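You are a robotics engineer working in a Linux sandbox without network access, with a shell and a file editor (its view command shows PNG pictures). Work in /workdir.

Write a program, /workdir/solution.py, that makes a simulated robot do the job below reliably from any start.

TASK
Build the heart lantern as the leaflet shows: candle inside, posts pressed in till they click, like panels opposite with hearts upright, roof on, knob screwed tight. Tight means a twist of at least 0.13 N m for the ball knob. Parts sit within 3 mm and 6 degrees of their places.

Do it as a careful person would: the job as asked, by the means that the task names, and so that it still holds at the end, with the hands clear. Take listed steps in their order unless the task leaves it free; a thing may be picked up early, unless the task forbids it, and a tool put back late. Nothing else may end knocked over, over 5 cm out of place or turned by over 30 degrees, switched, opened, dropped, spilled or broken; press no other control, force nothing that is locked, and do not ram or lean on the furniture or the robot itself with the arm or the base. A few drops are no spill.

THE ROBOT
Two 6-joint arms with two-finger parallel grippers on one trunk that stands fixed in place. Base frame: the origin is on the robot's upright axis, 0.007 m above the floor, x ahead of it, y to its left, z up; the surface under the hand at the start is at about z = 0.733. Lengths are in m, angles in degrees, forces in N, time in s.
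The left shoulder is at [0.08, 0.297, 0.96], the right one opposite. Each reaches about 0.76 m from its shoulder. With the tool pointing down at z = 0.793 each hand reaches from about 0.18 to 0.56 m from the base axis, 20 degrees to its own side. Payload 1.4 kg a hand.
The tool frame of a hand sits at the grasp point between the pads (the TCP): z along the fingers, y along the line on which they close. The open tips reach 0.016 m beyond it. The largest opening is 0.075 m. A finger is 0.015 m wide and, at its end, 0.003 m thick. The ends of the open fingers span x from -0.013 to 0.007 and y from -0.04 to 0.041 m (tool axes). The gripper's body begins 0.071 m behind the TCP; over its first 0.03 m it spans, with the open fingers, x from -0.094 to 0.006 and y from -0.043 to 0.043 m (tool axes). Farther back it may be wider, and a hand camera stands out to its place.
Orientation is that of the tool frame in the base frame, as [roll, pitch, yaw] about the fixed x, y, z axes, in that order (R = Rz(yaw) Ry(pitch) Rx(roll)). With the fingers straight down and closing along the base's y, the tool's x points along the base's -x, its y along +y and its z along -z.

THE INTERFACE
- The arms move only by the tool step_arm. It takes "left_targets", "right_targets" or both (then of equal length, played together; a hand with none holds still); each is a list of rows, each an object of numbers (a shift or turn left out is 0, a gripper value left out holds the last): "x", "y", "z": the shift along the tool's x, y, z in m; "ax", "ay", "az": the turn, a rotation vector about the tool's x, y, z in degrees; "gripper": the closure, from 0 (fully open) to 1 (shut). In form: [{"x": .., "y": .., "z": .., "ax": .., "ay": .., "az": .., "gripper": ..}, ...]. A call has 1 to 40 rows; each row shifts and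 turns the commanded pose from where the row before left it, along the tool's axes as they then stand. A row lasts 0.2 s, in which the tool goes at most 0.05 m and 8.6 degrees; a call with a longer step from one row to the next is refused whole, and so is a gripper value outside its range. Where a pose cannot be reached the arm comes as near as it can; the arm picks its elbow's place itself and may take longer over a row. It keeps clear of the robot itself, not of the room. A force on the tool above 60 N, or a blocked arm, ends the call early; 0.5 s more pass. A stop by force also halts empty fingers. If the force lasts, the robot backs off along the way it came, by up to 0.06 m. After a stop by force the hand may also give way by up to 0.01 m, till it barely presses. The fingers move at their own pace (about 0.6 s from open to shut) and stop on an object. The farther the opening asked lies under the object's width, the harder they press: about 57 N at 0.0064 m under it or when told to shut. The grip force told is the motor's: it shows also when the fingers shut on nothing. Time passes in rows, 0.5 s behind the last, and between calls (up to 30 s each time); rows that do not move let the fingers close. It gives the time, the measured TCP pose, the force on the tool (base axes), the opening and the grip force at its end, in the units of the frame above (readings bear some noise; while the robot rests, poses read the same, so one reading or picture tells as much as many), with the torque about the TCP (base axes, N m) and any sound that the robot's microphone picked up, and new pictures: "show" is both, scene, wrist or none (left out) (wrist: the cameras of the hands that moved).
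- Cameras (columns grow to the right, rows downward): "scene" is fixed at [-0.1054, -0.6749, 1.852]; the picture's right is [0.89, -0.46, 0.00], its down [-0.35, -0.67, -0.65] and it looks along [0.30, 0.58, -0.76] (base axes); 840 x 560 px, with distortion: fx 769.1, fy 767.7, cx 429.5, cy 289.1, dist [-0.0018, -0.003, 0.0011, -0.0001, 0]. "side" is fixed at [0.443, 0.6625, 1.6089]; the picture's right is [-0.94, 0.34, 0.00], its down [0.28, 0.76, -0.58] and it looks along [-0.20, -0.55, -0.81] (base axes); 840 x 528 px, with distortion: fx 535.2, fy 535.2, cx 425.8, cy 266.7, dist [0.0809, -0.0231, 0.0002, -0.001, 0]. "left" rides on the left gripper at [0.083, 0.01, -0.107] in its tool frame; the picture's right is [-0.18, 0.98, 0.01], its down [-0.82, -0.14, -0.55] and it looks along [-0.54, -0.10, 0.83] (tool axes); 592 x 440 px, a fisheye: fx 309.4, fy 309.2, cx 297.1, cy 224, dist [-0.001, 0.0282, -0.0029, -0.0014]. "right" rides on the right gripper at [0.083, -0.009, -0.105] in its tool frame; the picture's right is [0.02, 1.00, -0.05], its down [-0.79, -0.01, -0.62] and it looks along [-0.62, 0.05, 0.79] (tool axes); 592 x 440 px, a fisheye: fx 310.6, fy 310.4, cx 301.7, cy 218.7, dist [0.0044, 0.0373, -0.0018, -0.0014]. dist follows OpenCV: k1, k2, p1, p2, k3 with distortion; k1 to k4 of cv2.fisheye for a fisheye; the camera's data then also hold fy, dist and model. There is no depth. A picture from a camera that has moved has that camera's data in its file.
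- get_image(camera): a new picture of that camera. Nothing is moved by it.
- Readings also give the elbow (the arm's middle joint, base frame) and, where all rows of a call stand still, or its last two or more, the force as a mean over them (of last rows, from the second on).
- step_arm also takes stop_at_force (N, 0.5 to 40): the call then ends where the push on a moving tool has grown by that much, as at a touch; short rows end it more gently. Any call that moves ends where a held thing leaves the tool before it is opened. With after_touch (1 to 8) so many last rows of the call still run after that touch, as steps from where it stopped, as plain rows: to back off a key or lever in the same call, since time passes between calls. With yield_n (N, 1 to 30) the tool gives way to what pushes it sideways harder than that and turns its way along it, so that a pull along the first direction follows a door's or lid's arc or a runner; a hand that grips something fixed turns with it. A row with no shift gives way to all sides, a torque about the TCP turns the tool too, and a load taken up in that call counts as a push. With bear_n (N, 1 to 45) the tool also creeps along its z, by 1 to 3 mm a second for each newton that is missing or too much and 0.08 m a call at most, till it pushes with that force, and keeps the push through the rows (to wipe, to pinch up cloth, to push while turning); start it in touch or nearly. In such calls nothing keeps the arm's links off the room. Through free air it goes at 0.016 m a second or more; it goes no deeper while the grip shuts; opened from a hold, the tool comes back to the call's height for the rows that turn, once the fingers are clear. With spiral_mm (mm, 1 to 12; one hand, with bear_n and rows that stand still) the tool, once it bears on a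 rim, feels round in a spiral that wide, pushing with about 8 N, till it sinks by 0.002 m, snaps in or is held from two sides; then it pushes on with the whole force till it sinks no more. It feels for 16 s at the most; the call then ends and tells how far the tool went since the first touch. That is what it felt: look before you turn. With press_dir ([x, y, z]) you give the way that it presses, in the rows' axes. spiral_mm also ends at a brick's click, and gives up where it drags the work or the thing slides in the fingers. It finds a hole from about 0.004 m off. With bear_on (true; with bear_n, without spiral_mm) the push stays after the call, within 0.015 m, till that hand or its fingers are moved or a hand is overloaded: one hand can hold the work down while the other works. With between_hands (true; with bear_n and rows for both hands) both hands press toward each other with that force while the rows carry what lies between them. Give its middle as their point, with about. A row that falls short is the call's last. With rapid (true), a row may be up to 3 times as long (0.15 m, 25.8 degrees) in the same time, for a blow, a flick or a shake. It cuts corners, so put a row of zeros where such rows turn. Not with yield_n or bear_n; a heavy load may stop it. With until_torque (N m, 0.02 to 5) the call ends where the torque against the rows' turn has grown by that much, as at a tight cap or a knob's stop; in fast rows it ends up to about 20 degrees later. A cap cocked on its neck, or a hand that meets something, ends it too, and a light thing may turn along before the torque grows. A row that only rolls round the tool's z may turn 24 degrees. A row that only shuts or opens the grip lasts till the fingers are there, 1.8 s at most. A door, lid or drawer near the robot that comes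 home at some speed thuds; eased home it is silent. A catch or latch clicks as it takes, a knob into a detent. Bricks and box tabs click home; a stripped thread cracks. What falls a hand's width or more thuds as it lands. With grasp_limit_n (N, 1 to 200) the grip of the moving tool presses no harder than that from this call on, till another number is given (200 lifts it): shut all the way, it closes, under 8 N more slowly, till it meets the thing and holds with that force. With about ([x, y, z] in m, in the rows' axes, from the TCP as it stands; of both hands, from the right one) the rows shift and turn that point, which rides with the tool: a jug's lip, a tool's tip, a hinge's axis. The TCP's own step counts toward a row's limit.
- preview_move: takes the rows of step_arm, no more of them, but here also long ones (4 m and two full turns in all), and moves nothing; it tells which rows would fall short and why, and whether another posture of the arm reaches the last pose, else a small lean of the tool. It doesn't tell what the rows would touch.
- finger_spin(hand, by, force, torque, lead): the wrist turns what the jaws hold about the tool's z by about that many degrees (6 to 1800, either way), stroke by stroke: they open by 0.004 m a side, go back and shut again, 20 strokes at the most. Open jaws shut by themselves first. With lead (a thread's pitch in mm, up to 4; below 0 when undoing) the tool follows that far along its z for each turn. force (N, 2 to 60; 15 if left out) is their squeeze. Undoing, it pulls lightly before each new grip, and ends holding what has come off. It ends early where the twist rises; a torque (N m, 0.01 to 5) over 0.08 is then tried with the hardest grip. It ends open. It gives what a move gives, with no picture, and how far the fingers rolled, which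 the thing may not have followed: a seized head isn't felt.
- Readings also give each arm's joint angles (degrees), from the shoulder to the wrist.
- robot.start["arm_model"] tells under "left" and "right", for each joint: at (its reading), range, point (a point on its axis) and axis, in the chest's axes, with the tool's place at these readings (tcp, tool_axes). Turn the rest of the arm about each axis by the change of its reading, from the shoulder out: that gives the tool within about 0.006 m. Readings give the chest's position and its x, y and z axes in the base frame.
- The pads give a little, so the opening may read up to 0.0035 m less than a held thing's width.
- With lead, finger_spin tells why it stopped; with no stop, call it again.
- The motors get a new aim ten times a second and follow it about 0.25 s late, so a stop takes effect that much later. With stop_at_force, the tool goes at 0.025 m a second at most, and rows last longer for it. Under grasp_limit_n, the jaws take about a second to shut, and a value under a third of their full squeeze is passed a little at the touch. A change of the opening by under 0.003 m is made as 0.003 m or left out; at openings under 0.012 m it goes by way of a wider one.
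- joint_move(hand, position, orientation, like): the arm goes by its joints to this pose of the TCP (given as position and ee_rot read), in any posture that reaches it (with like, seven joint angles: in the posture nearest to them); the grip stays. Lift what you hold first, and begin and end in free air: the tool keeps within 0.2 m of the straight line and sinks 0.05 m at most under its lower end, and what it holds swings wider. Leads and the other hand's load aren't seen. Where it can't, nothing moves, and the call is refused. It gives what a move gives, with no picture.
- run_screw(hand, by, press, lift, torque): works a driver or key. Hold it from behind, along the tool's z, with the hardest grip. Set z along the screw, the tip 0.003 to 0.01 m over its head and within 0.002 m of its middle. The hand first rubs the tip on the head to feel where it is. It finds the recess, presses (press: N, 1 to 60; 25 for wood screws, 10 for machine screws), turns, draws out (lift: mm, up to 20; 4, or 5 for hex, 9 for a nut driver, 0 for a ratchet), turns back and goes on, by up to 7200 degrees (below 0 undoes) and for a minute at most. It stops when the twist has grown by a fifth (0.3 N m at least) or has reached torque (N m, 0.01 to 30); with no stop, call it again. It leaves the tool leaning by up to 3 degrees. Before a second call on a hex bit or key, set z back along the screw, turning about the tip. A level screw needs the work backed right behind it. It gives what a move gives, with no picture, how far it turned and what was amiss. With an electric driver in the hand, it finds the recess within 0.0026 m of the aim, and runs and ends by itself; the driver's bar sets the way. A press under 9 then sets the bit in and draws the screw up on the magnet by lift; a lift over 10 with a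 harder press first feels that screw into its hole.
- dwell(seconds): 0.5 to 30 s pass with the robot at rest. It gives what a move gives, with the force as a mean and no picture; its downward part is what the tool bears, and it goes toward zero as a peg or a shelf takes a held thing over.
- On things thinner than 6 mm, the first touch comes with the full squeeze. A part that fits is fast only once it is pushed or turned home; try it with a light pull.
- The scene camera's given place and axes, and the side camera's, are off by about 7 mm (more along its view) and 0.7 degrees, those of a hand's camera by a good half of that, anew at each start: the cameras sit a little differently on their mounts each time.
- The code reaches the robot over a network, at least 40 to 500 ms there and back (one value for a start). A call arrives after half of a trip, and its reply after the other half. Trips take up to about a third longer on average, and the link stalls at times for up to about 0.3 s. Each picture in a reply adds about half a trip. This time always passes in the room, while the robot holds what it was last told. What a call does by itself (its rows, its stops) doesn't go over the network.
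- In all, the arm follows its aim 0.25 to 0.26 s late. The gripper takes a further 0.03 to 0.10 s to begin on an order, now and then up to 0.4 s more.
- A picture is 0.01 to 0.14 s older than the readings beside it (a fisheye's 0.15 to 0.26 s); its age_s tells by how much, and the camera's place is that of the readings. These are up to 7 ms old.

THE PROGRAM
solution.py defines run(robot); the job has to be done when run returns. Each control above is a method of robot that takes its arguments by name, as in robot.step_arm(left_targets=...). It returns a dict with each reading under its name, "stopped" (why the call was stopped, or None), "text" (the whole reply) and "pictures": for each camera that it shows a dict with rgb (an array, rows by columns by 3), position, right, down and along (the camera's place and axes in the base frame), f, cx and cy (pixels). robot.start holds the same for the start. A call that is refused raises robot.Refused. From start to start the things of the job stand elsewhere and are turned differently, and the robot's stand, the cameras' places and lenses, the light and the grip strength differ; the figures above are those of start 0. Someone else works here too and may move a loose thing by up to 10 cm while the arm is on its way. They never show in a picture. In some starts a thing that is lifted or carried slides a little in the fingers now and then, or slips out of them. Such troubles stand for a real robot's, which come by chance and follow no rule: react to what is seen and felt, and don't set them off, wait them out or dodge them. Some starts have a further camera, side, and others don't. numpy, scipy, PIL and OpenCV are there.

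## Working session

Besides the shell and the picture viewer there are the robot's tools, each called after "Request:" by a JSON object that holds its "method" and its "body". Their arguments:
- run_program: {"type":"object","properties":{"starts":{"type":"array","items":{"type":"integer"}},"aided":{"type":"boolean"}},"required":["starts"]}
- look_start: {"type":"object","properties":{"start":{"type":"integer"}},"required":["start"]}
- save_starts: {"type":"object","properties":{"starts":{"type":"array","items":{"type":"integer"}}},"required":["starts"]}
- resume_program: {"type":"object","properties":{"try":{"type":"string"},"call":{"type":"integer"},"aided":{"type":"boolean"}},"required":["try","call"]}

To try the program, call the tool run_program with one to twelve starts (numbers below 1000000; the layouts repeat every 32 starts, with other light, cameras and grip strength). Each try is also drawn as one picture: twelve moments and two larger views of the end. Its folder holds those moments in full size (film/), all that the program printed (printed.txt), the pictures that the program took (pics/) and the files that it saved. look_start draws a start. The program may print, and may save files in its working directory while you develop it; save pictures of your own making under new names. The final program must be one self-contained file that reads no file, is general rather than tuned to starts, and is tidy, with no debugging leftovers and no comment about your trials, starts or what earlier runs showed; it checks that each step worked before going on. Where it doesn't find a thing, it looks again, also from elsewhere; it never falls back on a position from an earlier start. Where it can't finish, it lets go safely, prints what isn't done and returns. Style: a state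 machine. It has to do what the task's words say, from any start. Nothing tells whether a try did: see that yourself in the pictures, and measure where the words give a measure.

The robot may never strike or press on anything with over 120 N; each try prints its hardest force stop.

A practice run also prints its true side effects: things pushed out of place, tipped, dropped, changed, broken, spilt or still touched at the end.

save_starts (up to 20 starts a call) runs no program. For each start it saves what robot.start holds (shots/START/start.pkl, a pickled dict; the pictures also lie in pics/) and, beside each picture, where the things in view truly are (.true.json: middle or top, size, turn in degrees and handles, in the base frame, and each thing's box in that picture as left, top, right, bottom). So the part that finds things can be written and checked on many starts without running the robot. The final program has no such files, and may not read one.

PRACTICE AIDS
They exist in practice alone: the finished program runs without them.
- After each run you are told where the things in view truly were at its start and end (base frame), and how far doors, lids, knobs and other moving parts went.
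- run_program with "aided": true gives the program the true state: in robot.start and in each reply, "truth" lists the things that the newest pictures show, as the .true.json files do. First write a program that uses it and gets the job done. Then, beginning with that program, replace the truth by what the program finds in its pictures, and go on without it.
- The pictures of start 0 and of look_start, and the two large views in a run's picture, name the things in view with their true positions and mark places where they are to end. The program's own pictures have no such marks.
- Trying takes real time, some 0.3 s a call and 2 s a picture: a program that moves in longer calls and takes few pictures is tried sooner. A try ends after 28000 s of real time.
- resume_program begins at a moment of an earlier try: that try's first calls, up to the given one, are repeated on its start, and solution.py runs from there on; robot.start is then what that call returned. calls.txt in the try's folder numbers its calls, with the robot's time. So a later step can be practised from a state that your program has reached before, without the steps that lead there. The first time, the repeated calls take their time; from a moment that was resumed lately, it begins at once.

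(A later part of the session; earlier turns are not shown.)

Request:
{"method": "run_program", "body": {"starts": [4,5,1000,1001,1004,1005,1006,1007]}}

```text
start 4: the program ran to its end; ended at 1357 s after 641 calls; force stops 0; side effects: none; picture: runs/031_start4/film.png
truly, at the start (base frame, m): lantern base middle [0.418, 0.052, 0.773], turned 162.0 degrees; flameless candle middle [0.413, 0.287, 0.798], turned -11.0 degrees; lantern panel middle [0.499, 0.237, 0.823], turned 156.0 degrees; lantern panel middle [0.542, 0.336, 0.823], turned -24.0 degrees; lantern panel middle [0.477, 0.188, 0.823], turned 156.0 degrees; lantern panel middle [0.521, 0.286, 0.823], turned -24.0 degrees; lantern roof middle [0.344, -0.26, 0.793], turned -12.0 degrees; lantern post middle [0.465, -0.331, 0.831], turned -104.0 degrees; lantern post middle [0.485, -0.275, 0.831], turned -110.0 degrees; lantern post middle [0.505, -0.22, 0.831], turned -14.0 degrees; lantern post middle [0.525, -0.165, 0.831], turned 64.0 degrees; ball knob middle [0.305, -0.078, 0.771], turned 69.0 degrees; panel rack middle [0.51, 0.262, 0.771], turned 66.0 degrees; post rack middle [0.495, -0.248, 0.768], turned 70.0 degrees; pink t-shirt middle [0.333, -0.854, 0.777], its own corners (two of the hem, then the upper outer ends) [[0.274, -0.826, 0.751], [0.288, -0.917, 0.751], [0.314, -0.948, 0.75], [0.303, -0.766, 0.75]], the middle of its top edge [0.428, -0.891, 0.751], 20% lying open
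truly, at the end (base frame, m): lantern base middle [0.37, 0.074, 0.773], turned -124.0 degrees; flameless candle middle [0.37, 0.074, 0.821], turned -48.0 degrees; lantern panel middle [0.396, 0.115, 0.838], turned 146.0 degrees; lantern panel middle [0.542, 0.335, 0.823], turned -24.0 degrees; lantern panel middle [0.477, 0.188, 0.823], turned 156.0 degrees; lantern panel middle [0.342, 0.033, 0.838], turned -34.0 degrees; lantern roof middle [0.344, -0.26, 0.793], turned -12.0 degrees; lantern post middle [0.437, 0.087, 0.834], turned -123.0 degrees; lantern post middle [0.302, 0.06, 0.834], turned -124.0 degrees; lantern post middle [0.383, 0.006, 0.834], turned -33.0 degrees; lantern post middle [0.356, 0.141, 0.834], turned 57.0 degrees; ball knob middle [0.305, -0.078, 0.771], turned 69.0 degrees; panel rack middle [0.51, 0.262, 0.771], turned 66.0 degrees; post rack middle [0.494, -0.248, 0.768], turned 70.0 degrees
Setback the left arm was stopped: stopped in row 18 (left hand): the held thing left the tool; the commanded pose is now the measured one
Setback no arm can bring the pink panel to its place
Setback no arm can bring the pink panel to its place
Setback no arm can bring the pink panel to its place
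Setback no arm can bring the pink panel to its place
Not done: the pink panel is not in its place.
Not done: the pink panel is not in its place.
Not done: the roof is not in its place.
Not done: the knob is not in its place.

start 5: the program ran to its end; ended at 1693 s after 827 calls; force stops 0; side effects: none; picture: runs/031_start5/film.png
truly, at the start (base frame, m): lantern base middle [0.405, 0.132, 0.771], turned -57.0 degrees; flameless candle middle [0.303, -0.03, 0.796], turned 133.0 degrees; lantern panel middle [0.385, 0.375, 0.821], turned 100.0 degrees; lantern panel middle [0.422, 0.383, 0.821], turned 99.0 degrees; lantern panel middle [0.263, 0.357, 0.821], turned 99.0 degrees; lantern panel middle [0.316, 0.366, 0.821], turned 99.0 degrees; lantern roof middle [0.355, -0.22, 0.791], turned -84.0 degrees; lantern post middle [0.518, -0.055, 0.829], turned -87.0 degrees; lantern post middle [0.527, -0.113, 0.829], turned -167.0 degrees; lantern post middle [0.536, -0.171, 0.829], turned -75.0 degrees; lantern post middle [0.545, -0.229, 0.829], turned 99.0 degrees; ball knob middle [0.2, 0.134, 0.769], turned -69.0 degrees; lantern project board middle [0.364, 0.103, 0.751], turned -79.0 degrees; panel rack middle [0.343, 0.37, 0.769], turned -171.0 degrees; post rack middle [0.532, -0.142, 0.766], turned -81.0 degrees; lantern leaflet middle [0.685, 0.218, 0.87], turned -92.0 degrees
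truly, at the end (base frame, m): lantern base middle [0.403, 0.13, 0.771], turned -61.0 degrees; flameless candle middle [0.403, 0.13, 0.819], turned 127.0 degrees; lantern panel middle [0.446, 0.154, 0.836], turned -60.0 degrees; lantern panel middle [0.426, 0.087, 0.836], turned -151.0 degrees; lantern panel middle [0.378, 0.172, 0.836], turned 29.0 degrees; lantern panel middle [0.36, 0.106, 0.836], turned -61.0 degrees; lantern roof middle [0.403, 0.13, 0.922], turned 28.0 degrees; lantern post middle [0.422, 0.196, 0.832], turned -61.0 degrees; lantern post middle [0.469, 0.111, 0.832], turned -152.0 degrees; lantern post middle [0.336, 0.149, 0.832], turned -61.0 degrees; lantern post middle [0.384, 0.063, 0.832], turned 119.0 degrees; ball knob middle [0.403, 0.13, 0.961], turned 32.0 degrees; panel rack middle [0.343, 0.37, 0.769], turned -171.0 degrees; lantern project board middle [0.364, 0.103, 0.751], turned -79.0 degrees

start 1000: the program ran to its end; ended at 1947 s after 1050 calls; force stops 0; side effects: none; picture: runs/031_start1000/film.png
truly, at the start (base frame, m): lantern base middle [0.418, 0.092, 0.764], turned -81.0 degrees; flameless candle middle [0.189, 0.24, 0.791], turned 100.0 degrees; lantern panel middle [0.344, 0.352, 0.819], turned 6.0 degrees; lantern panel middle [0.362, 0.256, 0.819], turned 8.0 degrees; lantern panel middle [0.37, 0.197, 0.819], turned 8.0 degrees; lantern panel middle [0.374, 0.292, 0.819], turned 7.0 degrees; lantern roof middle [0.293, -0.302, 0.786], turned 82.0 degrees; lantern post middle [0.458, -0.301, 0.828], turned 15.0 degrees; lantern post middle [0.449, -0.237, 0.828], turned -166.0 degrees; lantern post middle [0.44, -0.173, 0.828], turned 13.0 degrees; lantern post middle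 [0.43, -0.109, 0.828], turned 14.0 degrees; ball knob middle [0.334, -0.062, 0.762], turned 33.0 degrees; lantern project board middle [0.334, 0.057, 0.743], turned -86.0 degrees; panel rack middle [0.358, 0.286, 0.762], turned 98.0 degrees; post rack middle [0.444, -0.205, 0.759], turned 98.0 degrees; lantern leaflet middle [0.646, 0.117, 0.865], turned -87.0 degrees
truly, at the end (base frame, m): lantern base middle [0.372, 0.064, 0.764], turned -90.0 degrees; flameless candle middle [0.371, 0.065, 0.817], turned 93.0 degrees; lantern panel middle [0.318, 0.065, 0.836], turned -90.0 degrees; lantern panel middle [0.371, 0.01, 0.836], turned 0.0 degrees; lantern panel middle [0.371, 0.118, 0.836], turned 0.0 degrees; lantern panel middle [0.425, 0.065, 0.836], turned -90.0 degrees; lantern roof middle [0.372, 0.064, 0.931], turned 89.0 degrees; lantern post middle [0.425, 0.01, 0.831], turned 0.0 degrees; lantern post middle [0.318, 0.01, 0.831], turned 179.0 degrees; lantern post middle [0.318, 0.118, 0.831], turned 90.0 degrees; lantern post middle [0.426, 0.118, 0.831], turned 90.0 degrees; ball knob middle [0.372, 0.064, 0.974], turned 5.0 degrees; panel rack middle [0.358, 0.285, 0.762], turned 98.0 degrees; post rack middle [0.444, -0.205, 0.759], turned 98.0 degrees

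start 1001: the program ran to its end; ended at 1290 s after 628 calls; force stops 0; side effects: none; picture: runs/031_start1001/film.png
truly, at the start (base frame, m): lantern base middle [0.575, 0.067, 0.762], turned 161.0 degrees; flameless candle middle [0.479, 0.157, 0.786], turned 4.0 degrees; lantern panel middle [0.546, 0.352, 0.811], turned 153.0 degrees; lantern panel middle [0.518, 0.221, 0.811], turned -14.0 degrees; lantern panel middle [0.523, 0.25, 0.811], turned 154.0 degrees; lantern panel middle [0.539, 0.308, 0.811], turned -11.0 degrees; lantern roof middle [0.32, -0.173, 0.781], turned -139.0 degrees; lantern post middle [0.478, -0.097, 0.819], turned -84.0 degrees; lantern post middle [0.491, -0.154, 0.819], turned -167.0 degrees; lantern post middle [0.503, -0.211, 0.819], turned 18.0 degrees; lantern post middle [0.515, -0.268, 0.819], turned -82.0 degrees; ball knob middle [0.397, 0.121, 0.76], turned 152.0 degrees; post rack middle [0.497, -0.183, 0.757], turned -78.0 degrees; lantern project board middle [0.47, 0.069, 0.742], turned -103.0 degrees; panel rack middle [0.538, 0.298, 0.76], turned 76.0 degrees
truly, at the end (base frame, m): lantern base middle [0.525, 0.039, 0.762], turned 179.0 degrees; flameless candle middle [0.526, 0.039, 0.81], turned -114.0 degrees; lantern panel middle [0.547, 0.352, 0.811], turned 153.0 degrees; lantern panel middle [0.519, 0.221, 0.811], turned -14.0 degrees; lantern panel middle [0.523, 0.25, 0.811], turned 154.0 degrees; lantern panel middle [0.539, 0.308, 0.811], turned -11.0 degrees; lantern roof middle [0.321, -0.173, 0.781], turned -140.0 degrees; lantern post middle [0.575, 0.087, 0.824], turned -1.0 degrees; lantern post middle [0.491, -0.154, 0.819], turned -167.0 degrees; lantern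 post middle [0.503, -0.211, 0.819], turned 18.0 degrees; lantern post middle [0.515, -0.268, 0.819], turned -82.0 degrees; ball knob middle [0.397, 0.121, 0.76], turned 152.0 degrees; panel rack middle [0.539, 0.298, 0.76], turned 76.0 degrees; post rack middle [0.497, -0.183, 0.757], turned -78.0 degrees; pink t-shirt middle [0.309, -0.772, 0.766], its own corners (two of the hem, then the upper outer ends) [[0.252, -0.739, 0.74], [0.259, -0.83, 0.74], [0.282, -0.864, 0.739], [0.286, -0.681, 0.739]], the middle of its top edge [0.401, -0.816, 0.74], 20% lying open
Setback the fingers did not close on the post
Setback the fingers did not close on the post
Setback the fingers did not close on the post
Setback the fingers did not close on the post
Setback the fingers did not close on the post
Not done: the post is not in its place.
Not done: the post is not in its place.
Not done: the post is not fast.
Not done: the post is not in its place.
Not done: the pink panel is not in its place.
Not done: the grey panel is not in its place.
Not done: the pink panel is not in its place.
Not done: the grey panel is not in its place.
Not done: the roof is not in its place.
Not done: the knob is not in its place.

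start 1004: the program ran to its end; ended at 1328 s after 655 calls; force stops 0; side effects: none; picture: runs/031_start1004/film.png
truly, at the start (base frame, m): lantern base middle [0.426, 0.112, 0.767], turned 176.0 degrees; flameless candle middle [0.29, 0.17, 0.794], turned -101.0 degrees; lantern panel middle [0.424, 0.385, 0.821], turned -133.0 degrees; lantern panel middle [0.494, 0.315, 0.821], turned 46.0 degrees; lantern panel middle [0.519, 0.29, 0.821], turned -134.0 degrees; lantern panel middle [0.431, 0.358, 0.821], turned 45.0 degrees; lantern roof middle [0.423, -0.195, 0.789], turned 85.0 degrees; lantern post middle [0.587, -0.264, 0.83], turned -91.0 degrees; lantern post middle [0.584, -0.201, 0.83], turned 176.0 degrees; lantern post middle [0.581, -0.137, 0.83], turned -81.0 degrees; lantern post middle [0.578, -0.074, 0.83], turned -171.0 degrees; ball knob middle [0.4, -0.076, 0.765], turned -12.0 degrees; lantern project board middle [0.451, 0.068, 0.746], turned -87.0 degrees; panel rack middle [0.473, 0.335, 0.765], turned 136.0 degrees
truly, at the end (base frame, m): lantern base middle [0.374, 0.055, 0.767], turned -90.0 degrees; flameless candle middle [0.374, 0.055, 0.819], turned 80.0 degrees; lantern panel middle [0.374, 0.002, 0.838], turned -180.0 degrees; lantern panel middle [0.427, 0.056, 0.838], turned -90.0 degrees; lantern panel middle [0.321, 0.054, 0.838], turned 90.0 degrees; lantern panel middle [0.448, 0.342, 0.797], turned 46.0 degrees; lantern roof middle [0.423, -0.195, 0.789], turned 85.0 degrees; lantern post middle [0.322, 0.002, 0.833], turned -90.0 degrees; lantern post middle [0.427, 0.002, 0.833], turned 180.0 degrees; lantern post middle [0.321, 0.108, 0.833], turned 0.0 degrees; lantern post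 middle [0.427, 0.108, 0.833], turned -91.0 degrees; ball knob middle [0.4, -0.076, 0.765], turned -12.0 degrees; panel rack middle [0.473, 0.335, 0.765], turned 136.0 degrees
Setback the panel rack is not where it was
Setback no arm can bring the grey panel to its place
Setback no arm can bring the grey panel to its place
Setback no arm can bring the grey panel to its place
Setback no arm can bring the grey panel to its place
Not done: the grey panel is not in its place.
Not done: the roof is not in its place.
Not done: the knob is not in its place.

start 1005: the program ran to its end; ended at 1773 s after 916 calls; force stops 0; side effects: none; picture: runs/031_start1005/film.png
truly, at the start (base frame, m): lantern base middle [0.314, 0.035, 0.756], turned 116.0 degrees; flameless candle middle [0.55, 0.204, 0.781], turned -131.0 degrees; lantern panel middle [0.453, 0.424, 0.807], turned 156.0 degrees; lantern panel middle [0.408, 0.325, 0.807], turned -24.0 degrees; lantern panel middle [0.419, 0.356, 0.807], turned -17.0 degrees; lantern panel middle [0.386, 0.275, 0.807], turned -24.0 degrees; lantern roof middle [0.404, -0.17, 0.776], turned -44.0 degrees; lantern post middle [0.573, -0.212, 0.815], turned -72.0 degrees; lantern post middle [0.555, -0.155, 0.815], turned -72.0 degrees; lantern post middle [0.537, -0.098, 0.815], turned -66.0 degrees; lantern post middle [0.519, -0.042, 0.815], turned -76.0 degrees; ball knob middle [0.301, 0.242, 0.754], turned 63.0 degrees; lantern project board middle [0.42, 0.124, 0.736], turned -86.0 degrees; panel rack middle [0.419, 0.349, 0.755], turned 66.0 degrees; post rack middle [0.546, -0.127, 0.751], turned 108.0 degrees; lantern leaflet middle [0.721, 0.263, 0.863], turned -81.0 degrees
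truly, at the end (base frame, m): lantern base middle [0.315, 0.038, 0.756], turned 114.0 degrees; flameless candle middle [0.315, 0.039, 0.805], turned -110.0 degrees; lantern panel middle [0.336, -0.007, 0.823], turned -156.0 degrees; lantern panel middle [0.361, 0.059, 0.823], turned -66.0 degrees; lantern panel middle [0.27, 0.018, 0.823], turned -66.0 degrees; lantern panel middle [0.294, 0.084, 0.823], turned 24.0 degrees; lantern roof middle [0.315, 0.038, 0.909], turned -67.0 degrees; lantern post middle [0.25, 0.063, 0.818], turned 25.0 degrees; lantern post middle [0.381, 0.014, 0.818], turned -66.0 degrees; lantern post middle [0.29, -0.027, 0.818], turned -66.0 degrees; lantern post middle [0.34, 0.104, 0.818], turned -65.0 degrees; ball knob middle [0.315, 0.038, 0.949], turned 14.0 degrees; panel rack middle [0.418, 0.348, 0.755], turned 66.0 degrees; lantern project board middle [0.42, 0.124, 0.736], turned -86.0 degrees

start 1006: the program ran to its end; ended at 1327 s after 804 calls; force stops 0; side effects: none; picture: runs/031_start1006/film.png
truly, at the start (base frame, m): lantern base middle [0.432, -0.072, 0.756], turned -168.0 degrees; flameless candle middle [0.357, 0.172, 0.781], turned 111.0 degrees; lantern panel middle [0.531, 0.201, 0.806], turned 58.0 degrees; lantern panel middle [0.471, 0.244, 0.806], turned 56.0 degrees; lantern panel middle [0.405, 0.275, 0.806], turned 57.0 degrees; lantern panel middle [0.425, 0.266, 0.806], turned 57.0 degrees; lantern roof middle [0.335, -0.307, 0.776], turned 167.0 degrees; lantern post middle [0.53, -0.318, 0.815], turned -98.0 degrees; lantern post middle [0.538, -0.259, 0.815], turned 166.0 degrees; lantern post middle [0.547, -0.2, 0.815], turned -98.0 degrees; lantern post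 middle [0.555, -0.141, 0.815], turned 166.0 degrees; ball knob middle [0.522, -0.389, 0.754], turned -6.0 degrees; panel rack middle [0.462, 0.245, 0.754], turned 148.0 degrees
truly, at the end (base frame, m): lantern base middle [0.433, -0.074, 0.756], turned -168.0 degrees; flameless candle middle [0.433, -0.074, 0.805], turned 3.0 degrees; lantern panel middle [0.422, -0.026, 0.822], turned 13.0 degrees; lantern panel middle [0.481, -0.064, 0.822], turned -78.0 degrees; lantern panel middle [0.384, -0.083, 0.822], turned -78.0 degrees; lantern panel middle [0.443, -0.123, 0.822], turned 12.0 degrees; lantern roof middle [0.433, -0.074, 0.909], turned 101.0 degrees; lantern post middle [0.374, -0.036, 0.818], turned -77.0 degrees; lantern post middle [0.492, -0.112, 0.818], turned -167.0 degrees; lantern post middle [0.394, -0.133, 0.818], turned -78.0 degrees; lantern post middle [0.471, -0.015, 0.818], turned -167.0 degrees; ball knob middle [0.433, -0.074, 0.949], turned -33.0 degrees; panel rack middle [0.462, 0.245, 0.754], turned 148.0 degrees; post rack middle [0.542, -0.23, 0.751], turned 82.0 degrees

start 1007: the program ran to its end; ended at 1452 s after 705 calls; force stops 0; side effects: none; picture: runs/031_start1007/film.png
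truly, at the start (base frame, m): lantern base middle [0.305, 0.092, 0.774], turned -107.0 degrees; flameless candle middle [0.238, 0.276, 0.799], turned 165.0 degrees; lantern panel middle [0.367, 0.218, 0.825], turned 10.0 degrees; lantern panel middle [0.358, 0.272, 0.825], turned 10.0 degrees; lantern panel middle [0.339, 0.381, 0.825], turned 10.0 degrees; lantern panel middle [0.348, 0.327, 0.825], turned 10.0 degrees; lantern roof middle [0.366, -0.232, 0.794], turned -62.0 degrees; lantern post middle [0.581, -0.234, 0.833], turned -173.0 degrees; lantern post middle [0.57, -0.175, 0.833], turned 107.0 degrees; lantern post middle [0.559, -0.116, 0.833], turned -79.0 degrees; lantern post middle [0.548, -0.057, 0.833], turned 7.0 degrees; ball knob middle [0.449, 0.068, 0.772], turned -90.0 degrees; lantern project board middle [0.39, 0.052, 0.754], turned -76.0 degrees; panel rack middle [0.353, 0.3, 0.772], turned 100.0 degrees; post rack middle [0.564, -0.146, 0.769], turned 101.0 degrees
truly, at the end (base frame, m): lantern base middle [0.306, 0.093, 0.774], turned -108.0 degrees; flameless candle middle [0.307, 0.093, 0.823], turned -43.0 degrees; lantern panel middle [0.353, 0.077, 0.841], turned -108.0 degrees; lantern panel middle [0.321, 0.141, 0.841], turned -18.0 degrees; lantern panel middle [0.29, 0.045, 0.841], turned -18.0 degrees; lantern panel middle [0.258, 0.108, 0.841], turned -108.0 degrees; lantern roof middle [0.306, 0.093, 0.928], turned -19.0 degrees; lantern post middle [0.274, 0.156, 0.836], turned -108.0 degrees; lantern post middle [0.243, 0.061, 0.836], turned 71.0 degrees; lantern post middle [0.369, 0.125, 0.836], turned -18.0 degrees; lantern post middle [0.338, 0.03, 0.836], turned -19.0 degrees; ball knob middle [0.306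, 0.093, 0.968], turned 174.0 degrees; panel rack middle [0.353, 0.3, 0.772], turned 100.0 degrees
```

```bash
cd /workdir; grep -v "STATE\|gap\|  [0-9]* \[" runs/031_start4/dbg.txt | grep -B7 -A9 "STOP" | cut -c1-170; grep -m1 -B5 SETBACK runs/031_start1001/dbg.txt | cut -c1-150; grep "PLAN palm" runs/031_start1001/dbg.txt | head -1; grep -v STATE runs/031_start1004/dbg.txt | grep "PLAN.*panel\|odd\|MISSING" | cut -c1-150 | head -8
```

```text
50 SURVEY 0.974 []
50 PROSPECTS -10.9
50    best -0.4
55   look base [0.87 0] [0.1 -0.4 -0.2 0 0 0] al [0.81 0.24] [0.71 0.09] 
62   look base [0.84 0.83 0.88 4.] [0.2 0.1 -0.1 0 0 0] al [0.8 0] [0.72 0] 
62    slip [0.8 0.8 -0.2 -0.1 -0.1 0]
67   look base [0.89 0] [0.1 0 -0.1 0 0.1 -0.1] al [0.68 0.2] [0.73 0] 
68 STOP stopped in row 18 (left hand): the held thing left the tool; the commanded pose is now the measured one
69 SETBACK the left arm was stopped: stopped in row 18 (left hand): the held thing left the tool; the commanded pose is now the measured one
69 DROPPED base 0.0
126 CONFIRM ca95 po72 po73 po73 po76 pi86 gr91 pi91 gr82 ro75 kn85 po77 pa84
126 BASE [np.float64(0.85)] False
126 SURVEY 0.975 []
126 PLAN candle left seat 0 tilt 5 -0.03
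131   look candle [0.99 0] [-0.1 -0.6 0.4 0 0 0] al [0.83 0.16] [0.72 0] 
138   look candle [0.94 0] [-0.1 -0.2 0.1 0.1 0 0] al [0.84 0.19] [0.72 0] 
138    slip [-0.5 -0.5 0 0.1 -0.1 -0.3]
194    slip [15.7 1.1 8.7 -0.2 1.7 0.6]
200    approach [-7.8 2.4 -17.6 0.7 2.5 0]
203   look base [0.84 0.84 0.41 4.] [0.6 0.2 0 0 0 -0.3] post [0.72 0.87 0.61 4.] [0.6 1.9 -1.3 0.6 0.6 1.1] al [0.7 0.5] [0.77 0] 
203    slip [19.8 3.9 7.9 0.2 3.1 0.4]
204    gap 0.0139 19.4 54.2
204 SETBACK the fingers did not close on the post
170 PLAN palm left seat 3 tilt 45 -0.7
288 PLAN grey panel left seat 0 tilt 30 -0.95
305   odd [('grey panel', 93, np.float64(0.25))]
310   odd [('grey panel', 170, np.float64(0.12))]
315   odd [('grey panel', 170, np.float64(0.13))]
323   odd [('grey panel', 113, np.float64(0.1))]
325 PLAN pink panel left seat 1 tilt 35 -0.17
330   odd [('grey panel', 78, np.float64(0.24))]
336   odd [('pink panel', 60, np.float64(0.27)), ('grey panel', 86, np.float64(0.16))]
```

```bash
cd /workdir && wc src/*.py
```

```text
    32    166    999 src/00_head.py
   110    455   3757 src/10_geometry.py
   125   1005   7866 src/20_arm.py
   198   1491   9830 src/30_shapes.py
   179   1286  10187 src/40_vision.py
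   439   2731  23949 src/50_world.py
   288   1684  15411 src/60_motion.py
   331   2409  19294 src/65_plan.py
   336   1708  16241 src/70_job.py
  2038  12935 107534 total
```

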